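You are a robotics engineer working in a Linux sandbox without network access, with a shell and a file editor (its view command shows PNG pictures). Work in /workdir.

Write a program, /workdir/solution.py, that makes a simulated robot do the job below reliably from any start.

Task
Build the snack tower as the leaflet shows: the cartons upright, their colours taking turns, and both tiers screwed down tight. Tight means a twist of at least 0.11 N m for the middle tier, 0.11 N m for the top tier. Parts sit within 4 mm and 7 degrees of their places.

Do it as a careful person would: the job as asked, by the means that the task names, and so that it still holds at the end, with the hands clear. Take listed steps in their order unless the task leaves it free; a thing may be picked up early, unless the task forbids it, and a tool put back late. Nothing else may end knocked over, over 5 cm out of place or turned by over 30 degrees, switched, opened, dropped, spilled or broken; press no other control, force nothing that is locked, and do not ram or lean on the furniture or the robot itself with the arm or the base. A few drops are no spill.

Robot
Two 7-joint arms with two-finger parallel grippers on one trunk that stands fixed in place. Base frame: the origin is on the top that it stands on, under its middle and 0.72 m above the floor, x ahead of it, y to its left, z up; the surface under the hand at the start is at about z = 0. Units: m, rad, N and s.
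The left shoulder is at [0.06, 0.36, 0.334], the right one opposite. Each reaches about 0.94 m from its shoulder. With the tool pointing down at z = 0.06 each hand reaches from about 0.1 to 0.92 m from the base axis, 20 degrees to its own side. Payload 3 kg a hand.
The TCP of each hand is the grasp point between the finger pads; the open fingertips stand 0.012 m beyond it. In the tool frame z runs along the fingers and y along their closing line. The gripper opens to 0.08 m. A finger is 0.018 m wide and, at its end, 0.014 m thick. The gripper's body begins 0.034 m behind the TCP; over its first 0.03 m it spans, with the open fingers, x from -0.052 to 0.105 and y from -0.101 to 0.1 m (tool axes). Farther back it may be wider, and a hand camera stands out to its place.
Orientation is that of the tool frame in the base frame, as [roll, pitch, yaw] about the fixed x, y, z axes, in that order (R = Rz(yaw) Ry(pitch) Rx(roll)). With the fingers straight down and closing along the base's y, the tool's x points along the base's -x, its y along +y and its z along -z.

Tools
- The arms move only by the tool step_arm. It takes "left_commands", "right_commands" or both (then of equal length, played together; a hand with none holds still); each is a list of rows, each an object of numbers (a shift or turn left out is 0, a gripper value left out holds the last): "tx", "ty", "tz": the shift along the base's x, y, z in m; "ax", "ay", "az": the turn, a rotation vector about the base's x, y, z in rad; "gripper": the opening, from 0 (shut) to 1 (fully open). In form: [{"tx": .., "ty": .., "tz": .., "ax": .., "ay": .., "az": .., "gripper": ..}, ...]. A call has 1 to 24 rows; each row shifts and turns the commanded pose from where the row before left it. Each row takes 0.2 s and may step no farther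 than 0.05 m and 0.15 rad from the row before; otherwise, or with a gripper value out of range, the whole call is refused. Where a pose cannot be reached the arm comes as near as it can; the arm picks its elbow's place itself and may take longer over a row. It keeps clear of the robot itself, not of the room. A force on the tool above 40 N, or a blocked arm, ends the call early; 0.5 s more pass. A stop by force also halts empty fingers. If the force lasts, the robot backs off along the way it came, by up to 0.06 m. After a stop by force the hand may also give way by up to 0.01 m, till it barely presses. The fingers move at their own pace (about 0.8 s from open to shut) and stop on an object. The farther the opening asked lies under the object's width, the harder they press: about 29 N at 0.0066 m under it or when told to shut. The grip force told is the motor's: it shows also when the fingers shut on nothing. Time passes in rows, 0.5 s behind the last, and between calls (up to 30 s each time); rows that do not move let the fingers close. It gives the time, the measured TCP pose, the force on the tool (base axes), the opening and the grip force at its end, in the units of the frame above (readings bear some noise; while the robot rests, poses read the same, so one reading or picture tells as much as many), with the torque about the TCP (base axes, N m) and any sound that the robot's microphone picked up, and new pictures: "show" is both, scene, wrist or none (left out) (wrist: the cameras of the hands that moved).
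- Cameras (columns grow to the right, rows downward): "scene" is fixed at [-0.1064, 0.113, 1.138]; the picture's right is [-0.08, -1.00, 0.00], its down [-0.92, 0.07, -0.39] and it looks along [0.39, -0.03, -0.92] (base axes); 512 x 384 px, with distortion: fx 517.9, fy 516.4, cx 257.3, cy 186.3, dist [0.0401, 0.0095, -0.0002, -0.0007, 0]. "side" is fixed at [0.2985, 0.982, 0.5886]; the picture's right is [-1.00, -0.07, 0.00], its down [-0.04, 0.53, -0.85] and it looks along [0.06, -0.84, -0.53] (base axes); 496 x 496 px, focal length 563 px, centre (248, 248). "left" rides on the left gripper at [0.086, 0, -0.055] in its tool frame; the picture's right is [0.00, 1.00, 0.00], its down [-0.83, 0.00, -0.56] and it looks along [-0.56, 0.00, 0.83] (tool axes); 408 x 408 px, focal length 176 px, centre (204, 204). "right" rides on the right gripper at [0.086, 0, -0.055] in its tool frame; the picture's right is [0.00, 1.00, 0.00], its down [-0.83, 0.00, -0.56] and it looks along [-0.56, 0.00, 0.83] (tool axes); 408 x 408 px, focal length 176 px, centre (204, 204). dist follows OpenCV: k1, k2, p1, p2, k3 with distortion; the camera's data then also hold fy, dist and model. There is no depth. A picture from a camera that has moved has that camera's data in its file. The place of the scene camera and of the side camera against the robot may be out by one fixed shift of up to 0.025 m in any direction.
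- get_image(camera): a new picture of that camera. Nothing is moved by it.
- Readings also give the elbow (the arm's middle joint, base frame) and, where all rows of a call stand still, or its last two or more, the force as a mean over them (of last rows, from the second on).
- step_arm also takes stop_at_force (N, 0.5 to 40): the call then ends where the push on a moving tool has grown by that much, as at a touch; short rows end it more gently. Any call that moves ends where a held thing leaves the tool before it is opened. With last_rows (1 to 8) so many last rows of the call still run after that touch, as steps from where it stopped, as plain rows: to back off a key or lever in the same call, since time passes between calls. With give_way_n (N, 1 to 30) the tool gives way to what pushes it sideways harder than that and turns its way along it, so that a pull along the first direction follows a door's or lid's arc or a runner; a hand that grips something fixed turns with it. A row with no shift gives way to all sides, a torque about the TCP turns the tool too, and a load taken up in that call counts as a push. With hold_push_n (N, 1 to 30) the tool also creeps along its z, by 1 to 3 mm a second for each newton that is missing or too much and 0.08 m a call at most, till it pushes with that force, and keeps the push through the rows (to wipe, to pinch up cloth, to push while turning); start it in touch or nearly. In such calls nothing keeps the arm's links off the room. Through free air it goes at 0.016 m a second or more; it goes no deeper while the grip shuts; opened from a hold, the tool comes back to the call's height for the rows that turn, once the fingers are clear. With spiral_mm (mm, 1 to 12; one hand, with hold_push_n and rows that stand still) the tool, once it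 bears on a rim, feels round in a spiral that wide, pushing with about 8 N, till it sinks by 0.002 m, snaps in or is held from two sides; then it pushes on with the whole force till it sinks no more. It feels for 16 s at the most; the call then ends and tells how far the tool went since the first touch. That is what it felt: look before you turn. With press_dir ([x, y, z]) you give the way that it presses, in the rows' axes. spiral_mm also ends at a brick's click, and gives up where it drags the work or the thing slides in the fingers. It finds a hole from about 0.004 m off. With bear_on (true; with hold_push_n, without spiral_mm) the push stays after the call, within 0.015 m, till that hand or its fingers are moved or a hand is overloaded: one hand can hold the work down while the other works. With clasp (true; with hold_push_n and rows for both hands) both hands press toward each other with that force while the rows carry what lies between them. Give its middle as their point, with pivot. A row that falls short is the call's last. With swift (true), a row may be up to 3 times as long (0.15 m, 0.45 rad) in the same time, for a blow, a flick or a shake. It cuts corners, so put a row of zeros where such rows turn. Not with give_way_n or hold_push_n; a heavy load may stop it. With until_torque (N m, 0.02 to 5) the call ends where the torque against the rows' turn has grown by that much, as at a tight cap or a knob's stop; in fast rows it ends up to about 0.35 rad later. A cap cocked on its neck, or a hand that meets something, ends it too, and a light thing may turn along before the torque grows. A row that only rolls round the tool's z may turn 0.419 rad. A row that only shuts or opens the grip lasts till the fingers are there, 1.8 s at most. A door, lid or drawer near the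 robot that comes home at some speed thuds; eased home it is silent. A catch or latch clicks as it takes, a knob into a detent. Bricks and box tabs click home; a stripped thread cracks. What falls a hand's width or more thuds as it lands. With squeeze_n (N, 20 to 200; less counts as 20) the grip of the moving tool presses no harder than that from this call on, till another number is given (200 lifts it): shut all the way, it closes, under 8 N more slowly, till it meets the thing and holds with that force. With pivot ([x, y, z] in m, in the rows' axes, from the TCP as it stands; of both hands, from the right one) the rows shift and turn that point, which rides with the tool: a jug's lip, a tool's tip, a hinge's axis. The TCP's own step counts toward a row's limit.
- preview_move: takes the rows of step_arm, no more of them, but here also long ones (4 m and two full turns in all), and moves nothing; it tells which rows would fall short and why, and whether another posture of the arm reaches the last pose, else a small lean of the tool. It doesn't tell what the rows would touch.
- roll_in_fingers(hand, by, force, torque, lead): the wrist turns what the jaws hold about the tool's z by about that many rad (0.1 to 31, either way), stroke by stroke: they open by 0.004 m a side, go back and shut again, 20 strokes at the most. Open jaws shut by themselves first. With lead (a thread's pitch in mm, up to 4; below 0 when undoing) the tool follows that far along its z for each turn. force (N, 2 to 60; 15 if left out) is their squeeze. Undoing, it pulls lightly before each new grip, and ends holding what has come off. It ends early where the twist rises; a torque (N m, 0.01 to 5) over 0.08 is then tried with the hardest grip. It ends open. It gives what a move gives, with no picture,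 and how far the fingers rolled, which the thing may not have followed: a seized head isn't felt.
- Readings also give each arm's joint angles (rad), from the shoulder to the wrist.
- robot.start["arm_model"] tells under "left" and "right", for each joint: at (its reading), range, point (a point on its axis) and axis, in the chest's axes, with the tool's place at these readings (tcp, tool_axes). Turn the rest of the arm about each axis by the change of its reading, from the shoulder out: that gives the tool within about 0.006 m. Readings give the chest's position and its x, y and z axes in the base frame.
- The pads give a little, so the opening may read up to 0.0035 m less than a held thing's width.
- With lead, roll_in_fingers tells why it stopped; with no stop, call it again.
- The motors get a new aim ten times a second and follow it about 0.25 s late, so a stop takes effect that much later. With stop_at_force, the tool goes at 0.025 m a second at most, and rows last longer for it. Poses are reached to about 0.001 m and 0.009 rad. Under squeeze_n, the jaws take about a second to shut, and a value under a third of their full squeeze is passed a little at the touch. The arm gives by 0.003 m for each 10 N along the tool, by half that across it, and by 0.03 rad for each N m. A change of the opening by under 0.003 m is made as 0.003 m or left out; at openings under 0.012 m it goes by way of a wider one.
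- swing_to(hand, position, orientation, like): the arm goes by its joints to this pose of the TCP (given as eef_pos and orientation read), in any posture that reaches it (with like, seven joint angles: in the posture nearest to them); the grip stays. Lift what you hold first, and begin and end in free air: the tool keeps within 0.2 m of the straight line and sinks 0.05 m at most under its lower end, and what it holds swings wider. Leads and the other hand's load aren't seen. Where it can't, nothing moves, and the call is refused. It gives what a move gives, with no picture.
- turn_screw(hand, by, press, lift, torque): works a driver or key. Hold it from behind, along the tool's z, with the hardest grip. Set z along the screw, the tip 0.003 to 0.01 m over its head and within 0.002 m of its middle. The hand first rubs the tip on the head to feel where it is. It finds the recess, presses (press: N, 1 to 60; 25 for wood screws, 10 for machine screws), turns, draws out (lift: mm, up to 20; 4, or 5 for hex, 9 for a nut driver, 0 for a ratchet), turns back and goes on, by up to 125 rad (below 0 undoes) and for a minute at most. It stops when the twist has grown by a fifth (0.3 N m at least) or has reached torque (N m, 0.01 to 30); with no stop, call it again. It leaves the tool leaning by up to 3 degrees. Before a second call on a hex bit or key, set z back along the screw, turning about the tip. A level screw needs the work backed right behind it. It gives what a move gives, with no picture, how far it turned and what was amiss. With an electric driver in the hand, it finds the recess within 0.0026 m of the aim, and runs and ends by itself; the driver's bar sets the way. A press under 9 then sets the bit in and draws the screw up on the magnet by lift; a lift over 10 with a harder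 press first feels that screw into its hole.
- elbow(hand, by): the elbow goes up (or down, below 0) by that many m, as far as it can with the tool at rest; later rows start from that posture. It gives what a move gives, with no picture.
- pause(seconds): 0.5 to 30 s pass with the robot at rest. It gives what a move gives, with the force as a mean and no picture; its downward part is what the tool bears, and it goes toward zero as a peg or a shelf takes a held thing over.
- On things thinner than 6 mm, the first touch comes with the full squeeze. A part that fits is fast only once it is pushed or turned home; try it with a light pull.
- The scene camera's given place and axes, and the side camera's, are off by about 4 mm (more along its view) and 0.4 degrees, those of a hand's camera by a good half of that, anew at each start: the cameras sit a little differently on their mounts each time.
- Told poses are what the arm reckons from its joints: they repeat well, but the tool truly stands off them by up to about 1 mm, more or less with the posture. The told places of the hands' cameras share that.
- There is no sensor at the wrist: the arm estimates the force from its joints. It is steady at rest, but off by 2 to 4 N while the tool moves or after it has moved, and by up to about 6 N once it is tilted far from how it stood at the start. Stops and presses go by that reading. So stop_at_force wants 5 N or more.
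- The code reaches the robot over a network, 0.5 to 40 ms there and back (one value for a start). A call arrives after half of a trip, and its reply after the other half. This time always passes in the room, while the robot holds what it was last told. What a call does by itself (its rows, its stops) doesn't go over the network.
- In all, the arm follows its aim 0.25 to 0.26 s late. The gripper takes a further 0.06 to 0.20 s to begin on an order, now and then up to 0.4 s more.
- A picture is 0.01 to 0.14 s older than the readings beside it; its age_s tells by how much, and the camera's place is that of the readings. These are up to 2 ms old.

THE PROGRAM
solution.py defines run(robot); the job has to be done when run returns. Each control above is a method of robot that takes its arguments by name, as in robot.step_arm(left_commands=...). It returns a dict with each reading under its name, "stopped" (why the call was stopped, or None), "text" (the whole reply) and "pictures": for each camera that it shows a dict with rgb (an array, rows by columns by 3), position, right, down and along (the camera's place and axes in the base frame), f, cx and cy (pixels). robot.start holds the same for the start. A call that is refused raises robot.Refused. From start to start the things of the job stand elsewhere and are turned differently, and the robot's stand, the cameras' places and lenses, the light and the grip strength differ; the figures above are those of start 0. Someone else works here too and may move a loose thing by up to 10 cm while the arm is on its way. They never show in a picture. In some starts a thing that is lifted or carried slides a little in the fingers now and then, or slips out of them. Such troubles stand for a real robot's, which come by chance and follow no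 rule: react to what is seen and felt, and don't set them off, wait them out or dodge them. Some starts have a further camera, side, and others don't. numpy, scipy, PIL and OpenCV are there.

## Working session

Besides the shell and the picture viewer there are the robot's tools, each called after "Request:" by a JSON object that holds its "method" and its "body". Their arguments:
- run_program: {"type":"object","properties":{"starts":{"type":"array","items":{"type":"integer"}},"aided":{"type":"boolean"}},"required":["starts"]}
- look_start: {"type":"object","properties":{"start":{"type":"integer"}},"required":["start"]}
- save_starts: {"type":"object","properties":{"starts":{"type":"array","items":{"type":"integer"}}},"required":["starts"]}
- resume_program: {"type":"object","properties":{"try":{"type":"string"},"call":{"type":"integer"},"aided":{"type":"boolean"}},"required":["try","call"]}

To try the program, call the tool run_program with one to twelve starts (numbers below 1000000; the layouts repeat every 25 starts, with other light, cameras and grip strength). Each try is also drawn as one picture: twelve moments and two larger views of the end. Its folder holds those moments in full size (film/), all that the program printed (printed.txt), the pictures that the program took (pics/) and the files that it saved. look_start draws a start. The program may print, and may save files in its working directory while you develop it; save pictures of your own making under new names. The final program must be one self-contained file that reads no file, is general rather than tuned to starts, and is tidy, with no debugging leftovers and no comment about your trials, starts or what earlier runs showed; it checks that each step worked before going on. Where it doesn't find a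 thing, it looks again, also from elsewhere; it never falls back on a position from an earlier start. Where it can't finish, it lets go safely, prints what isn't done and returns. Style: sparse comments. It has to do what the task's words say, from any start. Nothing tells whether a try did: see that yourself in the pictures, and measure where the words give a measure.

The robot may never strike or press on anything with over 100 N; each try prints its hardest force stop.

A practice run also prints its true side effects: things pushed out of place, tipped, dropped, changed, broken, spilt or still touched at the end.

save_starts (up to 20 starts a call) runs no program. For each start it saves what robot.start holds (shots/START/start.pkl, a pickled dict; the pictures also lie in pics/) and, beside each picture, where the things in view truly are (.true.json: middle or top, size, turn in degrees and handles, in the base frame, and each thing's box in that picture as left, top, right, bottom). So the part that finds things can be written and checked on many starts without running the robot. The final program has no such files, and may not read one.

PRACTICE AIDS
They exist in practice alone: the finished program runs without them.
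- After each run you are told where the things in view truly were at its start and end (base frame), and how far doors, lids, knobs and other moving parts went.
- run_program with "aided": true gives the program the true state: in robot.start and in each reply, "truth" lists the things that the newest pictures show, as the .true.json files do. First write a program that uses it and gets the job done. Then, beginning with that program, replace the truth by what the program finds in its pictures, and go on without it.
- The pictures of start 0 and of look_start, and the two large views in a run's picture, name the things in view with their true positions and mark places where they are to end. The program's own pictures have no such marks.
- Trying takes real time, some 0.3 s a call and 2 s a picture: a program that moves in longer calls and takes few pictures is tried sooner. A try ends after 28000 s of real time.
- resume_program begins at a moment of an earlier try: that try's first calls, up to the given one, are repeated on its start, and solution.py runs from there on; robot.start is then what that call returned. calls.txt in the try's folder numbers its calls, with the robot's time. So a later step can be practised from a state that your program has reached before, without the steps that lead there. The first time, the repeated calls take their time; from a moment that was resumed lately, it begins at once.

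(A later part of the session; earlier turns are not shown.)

```bash
cd /workdir && cat src/s8_robot.py src/s9_job.py | tail -n +421
```

```text
        arms.grip(watcher, 0.08)
        views, backgrounds = [], []
        for post in watch_postures(watcher, self.scene.obstacles(self.held), arm, marks):
            arms.swing(hand, visit.laden_hover)
            try:
                self.route(watcher, post)
            except Refusal:
                continue
            background = look()
            arms.swing(hand, high)
            arms.step({hand: shown}, 0.006)
            if centre_on_hole(view := look(), hole):
                view.T = shown @ inv(arms.tool(hand)) @ view.T
                views, backgrounds = views + [view], backgrounds + [background]
        if len(views) < 2:
            self.scene.carrier('lollipop').doubted = True
            raise Refusal('the hole is not seen from two sides')
        found = fit_held_lollipop(shown @ self.hold, views, backgrounds)
        if found.quality < 0.8:
            raise Setback('the stick is not to be seen')
        self.hold = inv(shown) @ found.T

    def plant(self, move):
        arms, hand = self.arms, self.hand
        lollipop, visit, depth = move.thing, move.end, HOLE_DEPTH - STEP_OF['lollipop'].release
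        self.aim, self.misses = (hand, visit.tool), self.misses + 1
        self.watch(visit, pos(raised(visit.T, depth - STICK)))
        T = visit.T @ rz(heading(inv(visit.T) @ visit.tool @ self.hold)) @ inv(self.hold)
        if differ(T, visit.tool, 0.007, 0.2):
            raise Setback('it hangs otherwise than thought')
        self.descend(visit, raised(T, visit.lift))
        for height in (0.008, 0.005, 0.003):
            arms.step({hand: raised(T, depth + height)}, 0.005, 0.05)
        if arms.feel(hand, raised(T, depth), T) > 0.005:
            arms.step({hand: raised(T, visit.lift)}, 0.008)
            raise Setback('the stick did not go in')
        lollipop.T, lollipop.views = raised(T @ self.hold, depth - HOLE_DEPTH), []
        self.let_go(visit)
        self.confirm_seat(lollipop, OTHER[hand])

    def confirm_seat(self, thing, hand):
        """Looks at a thing that was let go over its seat; the hoop, and what isn't seen there, is sought afresh."""
        if thing.kind != 'hoop':
            view = self.look(thing, hand)
            if thing.kind in CARTONS and thing.quality < 0.68 and not thing.doubted:
                self.scene.refine(thing, self.look_at(pos(raised(thing.T, 0.025))[None], np.ones(1), [view]))
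            if not thing.doubted:
                self.scene.try_seat(thing)
        if not thing.seated:
            thing.doubted, thing.views = True, []

    def hook(self, goal):
        far = unit(pos(goal - goal @ inv(self.hold)) * (1, 1, 0))
        for shift, rise, dip in HOOKING:
            T = at(*shift * far + rise * UP) @ dipped(goal, goal @ inv(self.hold), goal, dip * DEG) @ inv(self.hold)
            stopped = self.arms.step({self.hand: T}, 0.005, 0.05, stop_at_force=8)
            if stopped and SLIPPED not in stopped:
                break

    def screw(self, tier, visit):
        """Turns a gripped tier down in strokes till it resists with the full twist."""
        arms, hand, sense = self.arms, self.hand, SENSE[self.hand][6]
        first, last = np.sort(np.array([LOWEST[6], HIGHEST[6]]) * sense) + (0.3, -0.3)
        down, holds = pos(self.scene.carrier(tier.kind).T @ STEP_OF[tier.kind].seats[0] @ visit.grasp['T']), 0
        for _ in range(14):
            if last - arms.q(hand)[6] * sense < 0.5:
                tool, back = arms.tool(hand), (arms.q(hand)[6] * sense - first) // (np.pi / 6) * np.pi / 6
                arms.grip(hand, visit.grasp['width'] + 0.014)
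                arms.play(hand, [{'az': back / 13}] * 13)
                arms.step({hand: at(*down[:2], tool[2, 3]) @ rz(heading(tool @ DOWN) + back) @ DOWN}, 0.01)
                self.close_on(tier, visit)
            before, brisk = arms.q(hand)[6] * sense, tier.turned < THREAD_TURN - 2.5
            arc = min(last - before, THREAD_TURN - 2 - tier.turned if brisk else 2.4)
            count = int(arc / (0.4 if brisk else 0.11)) + 1
            stopped = arms.play(hand, [{'az': -arc / count}] * count, hold_push_n=4, until_torque=TWIST)
            tier.turned += arms.q(hand)[6] * sense - before
            holds = holds + 1 if 'torque' in str(stopped) else 0
            if holds == 2:
                tier.tight = tier.turned > THREAD_TURN - 4 or arms.tool(hand)[2, 3] < down[2] + 0.0015
                if tier.tight:
                    break
                # Resistance before the thread's end: ease the tier back so that it rights itself.
                arms.play(hand, [{'az': 0.1}] * 3)
                holds = 0
        self.let_go(visit)
        self.scene.settle_tier(tier, arms.picture(hand)[1])

    def tighten(self, move):
        self.approach(move.thing, move.start)
        self.close_on(move.thing, move.start)
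        self.screw(move.thing, move.start)

    def push(self, move):
        T = self.approach(move.thing, move.start)
        way = pos(move.end.T - move.start.T)
        left = self.arms.feel(self.hand, T, at(*way + 0.004 * unit(way)) @ T, 10)
        move.thing.T, move.thing.doubted = at(*way - left * unit(way)) @ move.thing.T, True
        self.arms.step({self.hand: at(*-0.004 * unit(way)) @ self.arms.tool(self.hand)}, 0.01)
        self.let_go(move.end if left < norm(way) / 2 else move.start)

    def turn(self, move):
        self.approach(move.thing, move.start)
        self.arms.grip(self.hand, 0)
        move.thing.doubted, move.thing.views = True, []
        self.let_go(move.start)

    def roll(self, move):
        T, way = self.approach(move.thing, move.start), pos(move.end.T - move.start.T)
        self.arms.feel(self.hand, T, raised(T, -0.006))
        self.arms.play(self.hand, [{'tz': -0.0015}] + [row(way / 12)] * 12, stop_at_force=20)
        move.thing.T, move.thing.doubted = at(*way / 2) @ move.thing.T, True
        self.arms.step({self.hand: raised(self.arms.tool(self.hand), 0.006)}, 0.003)
        self.let_go(move.end)

    def rake(self, move):
        arms, hand, visit = self.arms, move.end.hand, move.end
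        self.pick(move)
        self.travel(hand, visit.laden_hover)
        self.look()
        self.expect_no_change()
        T, stroke = visit.T @ inv(self.hold), at(*move.stroke)
        self.descend(visit, raised(T, visit.lift))
        arms.feel(hand, raised(T, visit.lift), T)
        arms.feel(hand, T, stroke @ T)
        arms.step({hand: raised(arms.tool(hand), visit.lift)}, 0.01)
        for thing in self.scene.loose():
            thing.doubted = thing is not self.held and norm(pos(thing.T - visit.T)) < 0.15

    def set_down(self):
        """Lowers the held thing, however it hangs, till it touches, if possible at a free spot, and lets go."""
        arms, hand = self.arms, self.hand
        options = [(min(cost, 9) + awkwardness(q), q) for spot, cost in zip(*self.scene.free_spots(self.held))
                   for T in at(*spot + 0.2 * UP) @ around(8) @ DOWN @ at(*-pos(self.hold)[:2]) for q in postures(hand, T)[:1]]
        self.travel_to_any((hand, q) for _, q in sorted(options, key=lambda option: option[0]))
        tool = arms.tool(hand)
        arms.feel(hand, tool, raised(tool, 0.025 - tool[2, 3]))
        arms.grip(hand, arms.width(hand) + 0.015)
        self.lose_held()
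        arms.step({hand: tool}, 0.02)

    def advance(self):
        """Does the next piece of work; tells whether there was any that could be done."""
        scene = self.scene
        if scene.in_doubt() or self.bumped:
            self.bumped = False
            self.search([], 9)
            return True
        if self.held:
            move = self.plan_put()
            if not move:
                self.set_down()
            elif (move.purpose, move.thing.kind) == ('seat', 'lollipop'):
                self.plant(move)
            else:
                self.put(move)
            return True
        if not (scene.due() and scene.of('base')):
            self.search([], 14)
        move = scene.due() and scene.of('base') and scene.next_move()
        if move:
            (self.pick if move.purpose in ('seat', 'aside') else getattr(self, move.purpose))(move)
            # Should the same have to be done again, it is better done otherwise.
            scene.mishaps += [self.aim] * (move.purpose != 'seat')
        return bool(move)

    def build(self):
        scene, stalls = self.scene, 0
        self.survey()
        for _ in range(MOST_MOVES):
            if stalls > 3 or not (scene.step() or scene.in_doubt()):
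                break
            try:
                if not self.advance():
                    stalls += 1
                    scene.start_afresh()
            except Setback as setback:
                self.recover(setback)

    def recover(self, setback):
        scene, slipped = self.scene, SLIPPED in str(setback)
        self.bumped = str(setback).startswith('stopped') and not slipped
        if self.aim:
            scene.mishaps += [self.aim] * (3 if self.bumped or isinstance(setback, Refusal) else 1)
        if self.held and (slipped or self.arms.width(self.hand) < 0.5 * self.grasp['width']):
            self.lose_held()
        if self.bumped:
            for thing in scene.loose():
                thing.doubted = thing is not self.held and norm(pos(thing.T - self.arms.tool(self.hand))[:2]) < 0.22

    def finish(self):
        with contextlib.suppress(Setback):
            if self.held:
                self.set_down()
        for hand in (self.hand, OTHER[self.hand]):
            with contextlib.suppress(Setback):
                self.park(hand)
        left = [f'{self.scene.undone(kind)} x {NAMES.get(kind, kind)}' for kind in STEP_OF if self.scene.undone(kind)]
        print('Not done: ' + ', '.join(left) if left else 'The snack tower is built.')


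def run(robot):
    job = Job(robot)
    try:
        job.build()
    except Exception as error:
        print(f'The work had to stop: {error!r}')
    job.finish()
```

```bash
cd /workdir && cat src/s3_vision.py src/s4_find.py | head -330
```

```text
# ---------------------------------------------------------------- measuring in pictures

# Weights on log red, green and blue whose sum is higher on a paint than beside it.
TONES = {'red': (2.4, -2.0, -0.4), 'teal': (-2.4, 1.6, 0.8), 'pink': (1.2, -3.6, 2.4), 'yellow': (0, 2.6, -2.4),
         'purple': (0, -3.0, 3.0), 'orange': (3.2, -2.4, -0.8), 'brown': (0, -3.0, 0), 'beige': (-0.4, 0, 3.6),
         'white': (0, 0, 2.6), 'wood': (4.0, 0, -3.0), 'paper': (1.5, 1.5, 0), 'plain': (0, 0, 0)}
BODY_ROW = 342
MOUNT = at(0.0856, 0, -0.0546) @ ry(-34.22 * DEG) @ rz(np.pi / 2)


def lookup(image, pixels):
    flat = pixels.reshape(-1, 2).astype(np.float32)
    padded = np.resize(flat, (-(-len(flat) // 512), 512, 2))
    values = cv2.remap(image, padded, None, cv2.INTER_LINEAR, borderMode=cv2.BORDER_CONSTANT)
    return values.reshape((-1,) + image.shape[2:])[:len(flat)].reshape(pixels.shape[:-1] + image.shape[2:])


class View:
    """A hand camera's picture, with what of the robot stood in its way."""

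    def __init__(self, picture, blockers, skew=np.eye(4)):
        rgb = np.asarray(picture['rgb'], np.float32)
        pale = (np.ptp(rgb, axis=2) < 0.16 * rgb.max(2)) & (rgb.max(2) < 245)
        cast = rgb[pale].mean(0) if pale.sum() > 300 else np.ones(3, np.float32)
        self.rgb = rgb * np.clip(cast.mean() / cast, 0.95, 1.05)
        told = at(*picture['position'])
        told[:3, :3] = Rotation.from_matrix(np.array([picture[k] for k in ('right', 'down', 'along')]).T).as_matrix()
        self.T, self.tool = told @ skew, told @ inv(MOUNT)
        self.f, self.centre = picture['f'], np.array([picture['cx'], picture['cy']]) - 0.5
        self.blockers, self.last_row = blockers, BODY_ROW

    def project(self, points):
        local = (points - pos(self.T)) @ axes(self.T)
        depth = np.maximum(local[..., 2], 1e-4)
        return local[..., :2] * (self.f / depth)[..., None] + self.centre, depth

    def shows(self, pixels, margin=3):
        return ((pixels > margin) & (pixels < np.array([self.rgb.shape[1] - 1, self.last_row]) - margin)).all(-1)


def open_edges(view, shape, T, others, most=160):
    """The edge samples of a posed shape that a view shows."""
    e, R, eye = shape.edges, axes(T).T, pos(view.T)
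    p = apply(T, e['p'])
    facing_a, facing_b = dot(e['a'] @ R, unit(p - eye)), dot(e['b'] @ R, unit(p - eye))
    inner = (facing_a < -0.12) & (facing_b < -0.12)
    index = np.flatnonzero((inner | (facing_a * facing_b <= 0)) & view.shows(view.project(p)[0]))
    index = index[np.linspace(0, len(index) - 1, min(len(index), most)).astype(int)]
    e, p, inner = e[index], p[index], inner[index]
    tangent = e['tangent'] @ R
    ray = p - eye - tangent * dot(p - eye, tangent)[:, None]
    normal = unit(cross(tangent, ray))
    normal[dot(normal, (e['a'] + e['b']) @ R) < 0] *= -1
    k = np.minimum(e['radius'] / np.maximum(norm(ray), 1e-6), 1)[:, None]
    normal = normal * np.sqrt(1 - k * k) - k * unit(ray)
    p = p + normal * e['radius'][:, None]
    pixel, depth = view.project(p)

    sight = unit(pos(T) - eye)
    others = join(others, view.blockers)
    others = others[norm(cross(pos(others['T']) - eye, sight)) < norm(others['half']) + others['grow'] + shape.radius]
    solids = join(moved(shape.solids, T), others)
    enter, leave = ray_spans(eye, p + normal * 0.0002 - eye, solids)
    hit = (enter < leave) & (leave > 0)
    hit[np.arange(len(e)), e['owner']] = False
    paint = shape.solids['paint'][e['owner']]
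    behind = np.where(hit, enter, 9).argmin(1)
    alike = hit.any(1) & (solids['paint'][behind] == paint)
    clear = ~(hit & (enter < 1 - 0.002 / depth[:, None])).any(1) & view.shows(pixel) & (k[:, 0] < 0.9)
    flat = (normal @ axes(view.T))[:, :2]
    found = dict(index=index, p=p, normal=normal, pixel=pixel, across=unit(flat), paint=paint, rim=~inner,
                 plain=inner | alike | (paint == 'plain'), gain=view.f / depth / np.maximum(norm(flat), 1e-6))
    return {name: value[clear] for name, value in found.items()}


def match_edges(view, e, window):
    """How many pixels outward of each sample the picture's edge lies, and how clear it is."""
    if not len(e['p']):
        return np.zeros(0), np.zeros(0)
    steps = np.arange(-np.ceil(window) - 2, np.ceil(window) + 2.1, 0.5)
    line = e['pixel'][:, None] + steps[:, None] * e['across'][:, None]
    beside = (e['across'][:, ::-1] * (0.7, -0.7))[:, None]
    strip = np.clip(np.stack([line - beside, line, line + beside]), 0, view.rgb.shape[1] - 1)
    rgb = lookup(view.rgb, strip).mean(0)
    logs = np.log(rgb + 10)
    jump = logs[:, :-6] - logs[:, 6:]
    slope = norm(rgb[:, 2:-4] - rgb[:, 4:-2])
    tone = np.array([TONES[paint] for paint in e['paint']])
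    strength = np.tanh(np.where(e['plain'][:, None], 2.0 * norm(jump), dot(jump, tone[:, None])))
    before, here, after = slope[:, :-2], slope[:, 1:-1], slope[:, 2:]
    steps, strength = steps[4:-4], strength[:, 1:-1] * ((here >= before) & (here > after))
    strength = strength * (here > 0.7 * ndimage.maximum_filter1d(here * (strength > 0.2), 7, axis=1))
    best = np.arange(len(rgb)), (strength * np.exp(-0.5 * (steps / window) ** 2)).argmax(1)
    bend = np.minimum(before[best] - 2 * here[best] + after[best], -1e-6)
    shift = steps[best[1]] + 0.25 * np.clip((before[best] - after[best]) / bend, -1, 1)
    return shift, np.clip((strength[best] - 0.15) / 0.45, 0, 1)


def spread_of(shift, spin):
    return np.diag(1 / np.concatenate([np.broadcast_to(shift, 3), np.broadcast_to(spin, 3)]) ** 2)


LOOSE = spread_of(0.02, 0.4)


def fit_pose(shape, T, views, others, windows=(4, 2.5, 1.5), prior=None, weight=LOOSE):
    """Moves a pose till the shape's edges lie on those in the views; also gives the share that do."""
    prior = T if prior is None else prior
    quality, n = 0.0, 6 + len(views)
    # One more unknown for each view: how much blur and shade swell the outline.
    stiffness = np.eye(n) / 0.2 ** 2
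    stiffness[:6, :6] = weight
    for window in windows:
        rows = [(np.zeros((0, n)), [], [], [], [])]
        for view, column in zip(views, np.eye(len(views))):
            e = open_edges(view, shape, T, others, most=max(90, 420 // len(views)))
            shift, clear = match_edges(view, e, window)
            J = e['gain'][:, None] * np.hstack([e['normal'], cross(e['p'] - pos(T), e['normal'])])
            trust = clear * np.where(e['plain'], 0.5, 1) * min(1, 50 / max(len(shift), 1)) / 0.5 ** 2
            rows.append((np.hstack([J, np.outer(e['rim'], column)]), shift, trust, clear, np.where(e['plain'], 0.25, 1)))
        J, shift, trust, clear, share = (np.concatenate(column) for column in zip(*rows))
        if len(shift) < 8:
            return T, 0.0
        pull, step = np.r_[offset(prior, T), np.zeros(len(views))], np.zeros(n)
        for scale in window * np.array([1.0, 0.6, 0.45, 0.35, 0.35]):
            w = trust / (1 + ((shift - J @ step) / scale) ** 2) ** 1.5
            step = np.linalg.solve(J.T @ (J * w[:, None]) + stiffness, J.T @ (w * shift) + stiffness @ pull)
        T = nudged(T, step[:6])
        quality = float((share * clear * np.exp(-0.5 * ((shift - J @ step) / 0.8) ** 2)).sum() / (share.sum() + 4))
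    return T, quality


def outline_share(shape, T, view, others):
    """The share of a posed shape's outline, by its length in a view, that lies on edges of any colour."""
    e = open_edges(view, shape, T, others, 420)
    ends = view.project(e['p'] + 0.003 * shape.edges['tangent'][e['index']] @ axes(T).T)[0]
    length = norm(ends - e['pixel']) * np.where(e['plain'], 0.25, 1)
    matches = [match_edges(view, {**e, 'plain': e['plain'] | plain}, 1.5) for plain in (False, True)]
    return length @ np.max([clear * np.exp(-0.5 * shift ** 2) for shift, clear in matches], 0) / (length.sum() + 100)


def camera_skew(pictures, width):
    """How a hand camera sits off its told place, from where it sees its own fingers."""
    views = [View(picture, join()) for picture in pictures]
    for view in views:
        view.T, view.last_row = MOUNT, view.rgb.shape[0]
    fingers = finger_shape(width, inv(MOUNT))
    e = open_edges(views[0], fingers, MOUNT, join())
    shifts = np.stack(mesh(*[np.arange(-0.009, 0.0091, 0.001)] * 3), 1)
    pixels = views[0].project(e['p'] + shifts[:, None])[0]
    tone = np.log(np.median([view.rgb[..., 2] for view in views], 0) + 10)
    steps = np.tanh(2 * (lookup(tone, pixels - 1.5 * e['across']) - lookup(tone, pixels + 1.5 * e['across'])))
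    T = at(*shifts[steps.sum(1).argmax()]) @ MOUNT
    T, quality = fit_pose(fingers, T, views, join(), (2.5, 1.5, 1), MOUNT, spread_of(0.003, 0.0012))
    return inv(T) @ MOUNT if quality > 0.3 else np.eye(4)


def camera_twist(things, views):
    """The turn of a hand camera about its TCP, which the fingers can't show, that makes its views agree."""
    H, g = np.eye(3) / 0.004 ** 2, np.zeros(3)
    for thing in things:
        others = join(*[other.solids for other in things if other is not thing])
        A, b = np.zeros((9, 9)), np.zeros(9)
        for view in views:
            e = open_edges(view, thing.shape, thing.T, others, 60)
            shift, clear = match_edges(view, e, 2)
            twist = -cross(e['p'] - pos(view.tool), e['normal']) @ axes(view.tool)
            J = e['gain'][:, None] * np.hstack([e['normal'], cross(e['p'] - pos(thing.T), e['normal']), twist])
            w = 2 * clear / (1 + shift ** 2) ** 1.5
            A, b = A + J.T @ (J * w[:, None]), b + J.T @ (w * shift)
        K = A[6:, :6] @ inv(A[:6, :6] + LOOSE)
        H, g = H + A[6:, 6:] - K @ A[:6, 6:], g + b[6:] - K @ b[:6]
    return nudged(np.eye(4), np.r_[0, 0, 0, np.linalg.solve(H, g)])


# ---------------------------------------------------------------- finding things

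CELL = 0.003
GRID_X, GRID_Y = np.arange(0.0, 0.72, CELL), np.arange(-0.78, 0.80, CELL)
LEVEL = spread_of((0.02, 0.02, 0.0004), (0.003, 0.003, 0.4))
NEARLY_LEVEL = spread_of((0.02, 0.02, 0.003), (0.04, 0.04, 0.4))
HUES = {'red': (-10, 14, 0.42), 'pink': (-55, -10, 0.25), 'teal': (130, 197, 0.27), 'yellow': (36, 60, 0.56),
        'orange': (4, 26, 0.56), 'purple': (250, 296, 0.3)}


class Thing:
    def __init__(self, kind, T, quality=1.0, views=()):
        self.kind, self.shape, self.T, self.quality = kind, SHAPES[kind], T, quality
        self.views, self.doubted, self.seated, self.tight = list(views), False, False, kind not in TIERS
        self.right_way_up, self.turned, self.times_set_aside, self.false_alarms = 0.0, 0.0, 0, 0

    @property
    def solids(self):
        return moved(self.shape.solids, self.T)


def solids_of(things):
    return join(*[thing.solids for thing in things])


def blocked(eye, points, solids, share=0.99):
    enter, leave = ray_spans(eye, points - eye, solids)
    return ((enter < leave) & (leave > 0) & (enter < share)).any(1)


def hidden(view, points, solids):
    return blocked(pos(view.T), points, join(solids, view.blockers))


def best_views(views, point, count, solids=join()):
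    """The views that show a point largest."""
    sizes = []
    for view in views:
        pixel, depth = view.project(point[None])
        sizes.append(1 / depth[0] if view.shows(pixel)[0] and not hidden(view, point[None], solids)[0] else 0)
    sizes = np.array(sizes) / [norm(pos(view.T) - point) for view in views]
    return [views[k] for k in np.argsort(-sizes)[:count] if sizes[k] > 0]


def cover(view, solids):
    """A mask of the pixels that solids take up."""
    mask = np.zeros(view.rgb.shape[:2], np.uint8)
    n = sphere_points(40)
    for s in solids:
        corner = np.sign(n) if not s['round'] else np.c_[unit(n[:, :2]), np.sign(n[:, 2])]
        pixels, depth = view.project(apply(s['T'], corner * s['half'] + n * s['grow'] * 1.06))
        if (depth > 0.02).sum() > 3:
            cv2.fillConvexPoly(mask, cv2.convexHull(np.round(pixels[depth > 0.02]).astype(np.int32)), 1)
    return mask > 0


def unblocked(view):
    mask = ~cover(view, view.blockers)
    mask[BODY_ROW:] = False
    return mask


def on_plane(view, image, z, xs=GRID_X, ys=GRID_Y):
    """A picture laid on a level plane; zero where it doesn't reach."""
    K = np.array([[view.f, 0, view.centre[0]], [0, view.f, view.centre[1]], [0, 0, 1]])
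    plane = np.stack([(0, ys[1] - ys[0], 0), (xs[1] - xs[0], 0, 0), (xs[0], ys[0], z) - pos(view.T)], 1)
    flat = cv2.warpPerspective(image, K @ axes(view.T).T @ plane, (len(ys), len(xs)),
                               flags=cv2.INTER_LINEAR | cv2.WARP_INVERSE_MAP)
    x, y = xs[:, None] - view.T[0, 3], ys - view.T[1, 3]
    flat[(x * x + y * y > 0.42 ** 2) | (x * view.T[0, 2] + y * view.T[1, 2] < (view.T[2, 3] - z) * view.T[2, 2])] = 0
    return flat


def outline_matches(kind, views, others, height, yaws, owners=(0,), count=3, least=(0, -1)):
    """Level poses at which the upper edges of some of a shape's solids show up best."""
    shape = SHAPES[kind]
    e = shape.edges[np.isin(shape.edges['owner'], owners) & ((shape.edges['a'] + shape.edges['b'])[:, 2] > 0.9)]
    e = e[dot(e['a'], e['p']) > 0] if kind == 'hoop' else e
    e = e[::max(1, len(e) // 48)]
    ways = around(16)[:, :2, 0]
    steps, seen = np.zeros((8, len(GRID_X), len(GRID_Y)), np.float32), 0.7
    for view in views:
        tone = np.log(view.rgb + 10) @ np.float32(TONES[shape.solids['paint'][owners[0]]])
        valid = np.float32(unblocked(view) & ~cover(view, others))
        tone, valid = cv2.split(on_plane(view, np.dstack([tone, valid]), height + e['p'][0, 2]))
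        valid = cv2.erode(np.float32(valid > 0.99), np.ones((3, 3)))
        slope = [cv2.Sobel(tone, cv2.CV_32F, 1 - k, k) * valid / 3 for k in (1, 0)]
        steps += np.clip(-np.tensordot(np.float32(ways[:8]), slope, 1), -1, 1)
        seen = seen + valid
    pad = int(shape.radius / CELL) + 2
    steps = np.pad(np.concatenate([steps, -steps]) / seen, ((0, 0), (pad, pad), (pad, pad)))
    scores = np.zeros((len(yaws), len(GRID_X), len(GRID_Y)), np.float32)
    for score, yaw in zip(scores, yaws):
        cells = np.round(apply(rz(yaw), e['p']) / CELL).astype(int) + pad
        for (i, j, _), k in zip(cells, (apply(rz(yaw), e['a'] + e['b'])[:, :2] @ ways.T).argmax(1)):
            score += steps[k, i:i + len(GRID_X), j:j + len(GRID_Y)]
    scores[:, (GRID_X < least[0])[:, None] | (GRID_Y < least[1])], poses = -1e9, []
    for _ in range(count):
        k, i, j = np.unravel_index(scores.argmax(), scores.shape)
        poses.append(at(GRID_X[i], GRID_Y[j], height) @ rz(yaws[k]))
        scores[:, max(i - 5, 0):i + 6, max(j - 5, 0):j + 6] = -1e9
    return poses


def best_fit(kind, poses, views, others, windows=(4, 2.5, 1.5), weight=LOOSE, count=5):
    things = []
    for T in poses:
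        near = views if SHAPES[kind].radius > 0.15 else best_views(views, pos(T), count)
        things.append(Thing(kind, *fit_pose(SHAPES[kind], T, near, others, windows, weight=weight), near))
    return max(things, key=lambda thing: thing.quality)


def mean_tone(views, paint, points, apart_from=join()):
    total, count = 0.0, 1e-6
    for view in views:
        pixels = view.project(points)[0]
        valid = view.shows(pixels) & (lookup(np.float32(cover(view, apart_from)), pixels) == 0)
        total = total + np.log(lookup(view.rgb, pixels) + 10) @ TONES[paint] * valid
        count = count + valid
    return total / count + np.zeros(points.shape[:-1])


def with_best_heading(thing):
    """The pose turned so that the pockets, holes or bow lie where the views show them."""
    if thing.kind == 'hoop':
        paint, wall = 'purple', thing.solids[:-1]
        marks = np.stack(mesh(np.linspace(-0.024, 0.024, 13), [-0.086, -0.091], [0.011, 0.016]), 1)
    else:
        paint, wall, e = 'brown', join(), thing.shape.edges
        e = e[(thing.shape.solids['paint'][e['owner']] == paint) & ((e['a'] + e['b'])[:, 2] > 0.9)]
        marks = e['p'] - 0.001 * (e['a'] + e['b'])
    poses = thing.T @ around(180)
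    scores = mean_tone(thing.views, paint, apply(poses, marks), wall).mean(1)
    return thing.T if thing.kind == 'hoop' and scores.max() < 0.6 else poses[scores.argmax()]


def fit_round(kind, T, views, others, weight):
    thing = Thing(kind, T, views=best_views(views, pos(T), 5))
    for windows in ((4, 2.5), (2.5, 1.5, 1.5)):
        thing = best_fit(kind, [with_best_heading(thing)], views, others, windows, weight)
    return thing


def find_round(kind, views, others):
    found, standing = [], others[others['T'][:, 2, 3] > 0.6 * BOARD]
    for T in outline_matches(kind, views, standing, 0 if kind == 'base' else BOARD, [0], range(24 if kind == 'hoop' else 1)):
        found.append(fit_round(kind, T, views, others, LEVEL if kind == 'base' else NEARLY_LEVEL))
        if found[-1].quality > 0.6:
            break
    return max(found, key=lambda thing: thing.quality)


def find_straight(kind, views, others):
```

```bash
cd /workdir && cat dev.py && cat hooks.py && cat build.py
```

```text
import glob, pickle, time, sys, os
from util import save, grid
exec(''.join(open(f).read() for f in sorted(glob.glob('/workdir/src/s[0-9]*.py'))))
np.set_printoptions(precision=4,suppress=True,linewidth=170)
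def tool_of(st,h):
    T=at(*st[h+'_eef_pos']); T[:3,:3]=Rotation.from_euler('xyz',st[h+'_orientation']).as_matrix(); return T
def logviews(path,cal=True):
    out=[]; L=[l for l in pickle.load(open(path+'/log.pkl','rb')) if l['cam'] in('left','right')]
    f=path+'/skew.pkl'
    if not os.path.exists(f): pickle.dump({h:camera_skew([l['pic'] for l in L if l['cam']==h][:6],.08) for h in set(l['cam'] for l in L)},open(f,'wb'))
    sk=pickle.load(open(f,'rb'))
    for l in L:
        h=l['cam']; st=l['state']; o='left' if h=='right' else 'right'
        B=moved(grown(hand_solids(st[h+'_width'])[:6],.002),tool_of(st,h))
        if 'arm_solids' in globals(): B=join(B,arm_solids(o,np.array([st[o+'_joint angles']]),hand_solids(st[o+'_width']))[0])
        v=View(l['pic'],B,sk[h] if cal else np.eye(4)); v.hand=h; v.log=l; v.width=st[h+'_width']; v.skew=sk[h]; out.append(v)
    return out
def orthos(V,z,res=.002,x=(.8,0),y=(.8,-.85)):
    X,Y=np.meshgrid(np.arange(x[0],x[1],-res),np.arange(y[0],y[1],-res),indexing='ij'); P=np.stack([X,Y,X*0+z],-1); A=[]
    for v in V:
        px,d=v.project(P); im=lookup(v.rgb,px); im[~v.shows(px)|((px[...,1]>245)&(np.abs(px[...,0]-204)>60))|(d<.05)]=np.nan; A.append(im)
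    A=np.sort(np.array(A),0); n=(~np.isnan(A)).sum(0)
    return np.nan_to_num(np.take_along_axis(A,(n//2)[None].clip(0,len(V)-1),0)[0]).clip(0,255).astype(np.uint8)
def overlay(v,items,k=3,crop=None,others=None,size=None):
    im=cv2.resize(np.clip(v.rgb,0,255).astype(np.uint8),None,fx=k,fy=k,interpolation=cv2.INTER_CUBIC); P=[]
    for sh,T in items:
        e=open_edges(v,sh,T,join() if others is None else others,most=2000)
        for p,pl in zip(e['pixel'],e['plain']):
            cv2.circle(im,tuple(np.round(((p+.5)*k-.5)*8).astype(int)),5 if k<3 else 8,(0,160,255) if pl else (0,255,0),-1,cv2.LINE_AA,3); P.append(p)
    if crop and P:
        P=np.array(P); c=(P.min(0)+P.max(0))/2; r=np.ptp(P,axis=0).max()/2+crop
        a=np.maximum((c-r)*k,0).astype(int); b=((c+r)*k).astype(int); im=im[a[1]:b[1],a[0]:b[0]]
    if size: s=size/max(im.shape[:2]); im=cv2.resize(im,None,fx=s,fy=s,interpolation=cv2.INTER_AREA if s<1 else cv2.INTER_LINEAR)
    return im
def backp(v,u,w,z):
    d=axes(v.T)@np.r_[(np.array([u,w])-v.centre)/v.f,1]; o=pos(v.T); return o+d*(z-o[2])/d[2]
def tri(*obs):
    A=np.zeros((3,3));b=np.zeros(3)
    for v,u,w in obs:
        d=unit(axes(v.T)@np.r_[(np.array([u,w])-v.centre)/v.f,1]); M=np.eye(3)-np.outer(d,d); A+=M; b+=M@pos(v.T)
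    return np.linalg.solve(A,b)
SURVEYS={**{s:f'runs/004_start{s}' for s in range(4)},**{s:f'runs/005_start{s}' for s in(4,5,6,7,9,10,11)},**{s:f'runs/006_start{s}' for s in(8,12,13,14,15,16,17,18,19,20,21,23)}}
def rv(run,n):
    d=pickle.load(open(f'/workdir/runs/{run}/v{n}.pkl','rb')); v=View(d['pic'],d['blockers'],d['skew']); v.n=n; v.state=d['state']; v.hand=d['hand']; return v
def rs(run,tag):
    d=pickle.load(open(f'/workdir/runs/{run}/{tag if isinstance(tag,str) else "s%d"%tag}.pkl','rb')); sc=Scene(); sc.mishaps=d['mishaps']; C={}; sc.held=None
    for t in d['things']:
        th=Thing.__new__(Thing); th.__dict__.update(t); th.shape=SHAPES[t['kind']]; th.tight|=th.kind not in TIERS
        for n in t['views']:
            if n not in C: C[n]=rv(run,n); C[n].T=C[n].tool@MOUNT@d['skew'][C[n].hand]
        th.views=[C[n] for n in t['views']]; sc.things.append(th)
        if t['held']: sc.held=th
    sc.d=d; return sc
def show(run,ns,name='a',k=2,size=None,c=3,marks=True):
    ims=[]
    for n in ns:
        v=rv(run,n); sc=rs(run,n) if os.path.exists(f'/workdir/runs/{run}/s{n}.pkl') else Scene()
        ims.append(overlay(v,[(t.shape,t.T) for t in sc.things if t.shape.radius<.15 and (marks is True or t.kind in marks)],k,others=sc.solids() if sc.things else None,size=size))
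    save(name,grid(ims,min(c,len(ims))))
def plan_view(sc,k=600):
    im=np.full((int(.72*k),int(1.4*k),3),255,np.uint8); P=lambda p:np.stack([(.75-p[...,1])*k,(.72-p[...,0])*k],-1).astype(np.int32)
    C=dict(red=(200,0,0),teal=(0,130,130),pink=(255,100,200),yellow=(220,190,0),lollipop=(255,100,0),hoop=(120,0,180))
    for h in HANDS: cv2.circle(im,tuple(P(pos(SHOULDER[h]))),int(.097*k),(0,0,0))
    for y in (sc.left_edge(),sc.left_edge()-TABLE_WIDTH): cv2.line(im,tuple(P(np.array([0,y]))),tuple(P(np.array([.72,y]))),(0,0,0))
    for t in sorted(sc.things,key=lambda t:t.T[2,3]):
        if t.kind in('leaflet','side table'): continue
        for o in t.solids:
            pts=apply(o['T'],(np.stack(mesh(*[[-1,1]]*3),1) if not o['round'] else np.vstack([around(16)[:,:3,0]+UP,around(16)[:,:3,0]-UP]))*(o['half']+o['grow']))
            cv2.polylines(im,[cv2.convexHull(P(pts))],True,C.get(t.kind,(150,150,150)),1+(t.kind in C))
        if t.kind in CARTONS: cv2.arrowedLine(im,tuple(P(pos(t.T))),tuple(P(pos(t.T@at(z=.035)))),C[t.kind],tipLength=.3)
    return im


# ---- development hooks
import os as _os, time as _time, pickle as _pickle, traceback as _tb
np.set_printoptions(precision=4, suppress=True, linewidth=200)
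_f = open('out.txt', 'w'); _J = []; _N = [0, 0]; _T0 = _time.time()
def _log(*a):
    _f.write(' '.join(map(str, a)) + '\n'); _f.flush()
def _mm(v): return '(' + ' '.join(f'{x*1000:.1f}' for x in v[:3]) + ('|' + ' '.join(f'{x/DEG:.1f}' for x in v[3:]) if len(v) > 3 else '') + ')'
def _centre(t): return apply(t.T, np.array([{'base': (0, 0, .062), 'middle': (0, 0, .039), 'top': (0, 0, .0175), 'hoop': (0, -.0066, .011), 'lollipop': (0, 0, -.0275)}.get(t.kind, (0, 0, 0))], float))[0]
def _err(t):
    c = [g for g in (_J[0].arms.reading.get('truth') or []) if t.kind in g['name'] and 'centre' in g]
    if not c: return ''
    g = min(c, key=lambda g: norm(_centre(t) - g['centre'])); return f"err{_mm(_centre(t) - g['centre'])} tilt {lean(t.T)/DEG:.1f}/{g.get('tilt')}"
def _wrap(cls, name, before=None, after=None):
    old = getattr(cls, name)
    def new(self, *a, **k):
        t0 = _time.process_time(); m = before(self, *a, **k) if before else None
        r = old(self, *a, **k)
        if after: after(self, r, m, _time.process_time() - t0, *a, **k)
        return r
    setattr(cls, name, new)
def _call(self, r, m, dt, name, **k):
    _N[0] += 1; R = self.reading
    if name == 'get_image': return
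    h = k.get('hand') or ('left' if 'left_commands' in k else 'right')
    if name == 'swing_to': x = f"dq {np.abs(self.q(h) - k['like']).max():.2f} e{_mm(pos(self.told(h)) - k['position'])} q{self.q(h).round(1)}"
    elif name == 'step_arm':
        rows = k[h + '_commands']; w = np.array([sum(r_.get(n, 0) for r_ in rows) for n in ('tx', 'ty', 'tz', 'ax', 'ay', 'az')])
        x = f"n{len(rows)} " + (f"g{rows[0]['gripper']*80:.1f}" if 'gripper' in rows[0] else f"by{_mm(w)}") + f" e{_mm(offset(self.told(h), nudged(m[h], w)))} F{R[h + '_ft_force']} Tz {R[h + '_torque'][2]}"
    else: x = str(k)
    _log(f"   {_N[0]} {R['time_s']} {name[:4]} {h[0]} {x} z{R[h+'_eef_pos'][2]*1000:.1f} w{self.width(h)*1000:.1f}", ('STOP ' + r[10:70]) if r else '')
_c0 = Arms.call
def _c1(self, name, **k):
    try: return _c0(self, name, **k)
    except Refusal as e: _log('   REFUSED', np.round(k.get('like', 0), 2), str(e)[22:200]); raise
Arms.call = _c1
_wrap(Arms, 'call', lambda s, *a, **k: {h: s.told(h) for h in HANDS}, _call)
def _pic(self, r, m, dt, hand):
    _N[1] += 1; r[1].n = _N[1]; r[1].truth = self.reading.get('truth')
    _pickle.dump(dict(pic=r[0], hand=hand, state={k: v for k, v in self.reading.items() if k != 'pictures'}, blockers=r[1].blockers, skew=self.skew[hand]), open(f'v{_N[1]}.pkl', 'wb'))
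_wrap(Arms, 'picture', None, _pic)
def _snap(tag):
    j = _J[0]
    _pickle.dump(dict(things=[dict({k: v for k, v in vars(t).items() if k not in ('views', 'shape')}, views=[v.n for v in t.views], held=t is j.held) for t in j.scene.things], skew=j.arms.skew, hold=j.hold, grasp=j.grasp, hand=j.hand, mishaps=j.scene.mishaps, q={h: j.arms.q(h) for h in HANDS}), open(f'{tag}.pkl', 'wb'))
def _look(self, r, m, dt, target=None, hand=None):
    o = [f'  look v{r.n} {dt:.1f}s']
    if self.held: o.append(f"hold q{self.held.quality:.2f} {_mm(offset(self.hold @ self.grasp['T'], np.eye(4)))} {_err(self.held)};")
    if target: o.append(f"{target.kind} q{target.quality:.2f} d{_mm(offset(target.T, m))} {_err(target)};")
    o += [f'DOUBT {t.kind}{pos(t.T).round(2)}' for t in self.scene.things if t.doubted]
    _log(*o); _snap(f's{r.n}')
_wrap(Job, 'look', lambda s, target=None, hand=None: target and target.T, _look)
def _mv(m): return 'None' if not m else f"{m.purpose} {m.thing.kind}{pos(m.thing.T).round(3)} lean {lean(m.thing.T)/DEG:.0f} -> {pos(m.end.T).round(3)} lean {lean(m.end.T)/DEG:.0f} {m.end.hand} cost {m.cost:.1f} w{m.end.grasp['width']*1000:.0f} tilt " + (f"{180-lean(m.start.tool)/DEG:.0f}/" if not isinstance(m.start, InHand) else '') + f"{180-lean(m.end.tool)/DEG:.0f}"
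_wrap(Scene, 'next_move', None, lambda s, r, m, dt: _log('MOVE', _mv(r), f'[{dt:.1f}s] real {_time.time()-_T0:.0f}'))
_wrap(Job, 'plan_put', None, lambda s, r, m, dt, *a, **k: _log(' PUT', _mv(r), f'[{dt:.1f}s]'))
_wrap(Scene, 'find_missing', lambda s, *a, **k: list(s.things), lambda s, r, m, dt, *a, **k: (_log(f' FOUND [{dt:.1f}s]', *[f'{t.kind}{pos(t.T).round(2)} q{t.quality:.2f}' + ' seated' * t.seated for t in s.things if t not in m], 'missing', s.missing()), _snap(f'f{_N[1]}')))
_wrap(Scene, 'try_seat', lambda s, t: t.T, lambda s, r, m, dt, t: t.seated and _log(' SEATED', t.kind, _mm(offset(m, t.T))))
_fhl = fit_held_lollipop
def fit_held_lollipop(T, v, b):
    F = _fhl(T, v, b); R = F.T; s = _J[0]; s.held.T = R; t = s.arms.reading.get('truth'); s.arms.reading['truth'] = v[-1].truth
    _log(f"  stick {[x.n for x in v + b]} d{_mm(offset(R, T))} q{F.quality:.2f} tip{_mm(pos((R - T) @ at(z=-STICK)))} shifts {[_mm(pos(x.T - x.tool @ MOUNT @ s.arms.skew[OTHER[s.hand]])) for x in v]} {_err(s.held)}"); [_snap(f's{x.n}') for x in v]; s.arms.reading['truth'] = t
    return F
_adv = Job.advance
def _advance(self):
    if _os.path.exists('/workdir/STOP') or _time.time() - _T0 > _LIMIT: raise RuntimeError('dev time limit')
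    try: return _adv(self)
    except Setback as e: _log('SETBACK', e); raise
_bld = Job.build
def _build(self):
    try: _bld(self)
    except Exception: _log('CRASH', _tb.format_exc()); raise
Job.build = _build
Job.advance = _advance
_wrap(Job, '__init__', lambda s, r: _J.append(s))
_run = run
def run(robot):
    try: _run(robot)
    except Exception: _log('CRASH', _tb.format_exc()); print('CRASH', _tb.format_exc()[-300:])
    _snap('end'); _log('END', [t.kind for t in _J[0].scene.tower()], f'real {_time.time()-_T0:.0f} cpu {_time.process_time():.0f}')
def _restore(robot, run, tag):
    j = Job(robot); d = _pickle.load(open(f'/workdir/runs/{run}/{tag}.pkl', 'rb'))
    for t in d['things']:
        th = Thing(t['kind'], t['T']); th.__dict__.update({k: v for k, v in t.items() if k != 'held'}); th.tight |= th.kind not in TIERS; th.views = []; j.scene.things.append(th)
        if t['held']: j.held = th
    j.arms.skew, j.hold, j.settled_hold, j.grasp, j.hand = d['skew'], d['hold'], d['hold'], d['grasp'], d['hand']
    for h in HANDS: j.arms.picture(h)
    return j
def _tr(j, name): return [(t['centre'], t.get('tilt'), t.get('yaw'), t.get('foot_top_z')) for t in j.arms.reading['truth'] if name in t['name']]
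import glob,sys
s=''.join(open(f).read() for f in sorted(glob.glob('/workdir/src/s[0-9]*.py')))
if len(sys.argv)>1: s+=open('/workdir/hooks.py').read()+f'_LIMIT = {sys.argv[1]}\n'
if len(sys.argv)>2: s+=f"_und = Scene.undone\nScene.undone = lambda s, k: 0 if {dict(quick='k in CARTONS or k == chr(104)+chr(111)*2+chr(112)',nolol='k[:3] == chr(108)+chr(111)+chr(108)')[sys.argv[2]]} else _und(s, k)\n"
open('/workdir/solution.py','w').write(s); compile(s,'solution.py','exec'); print(len(s.splitlines()),'lines')
```

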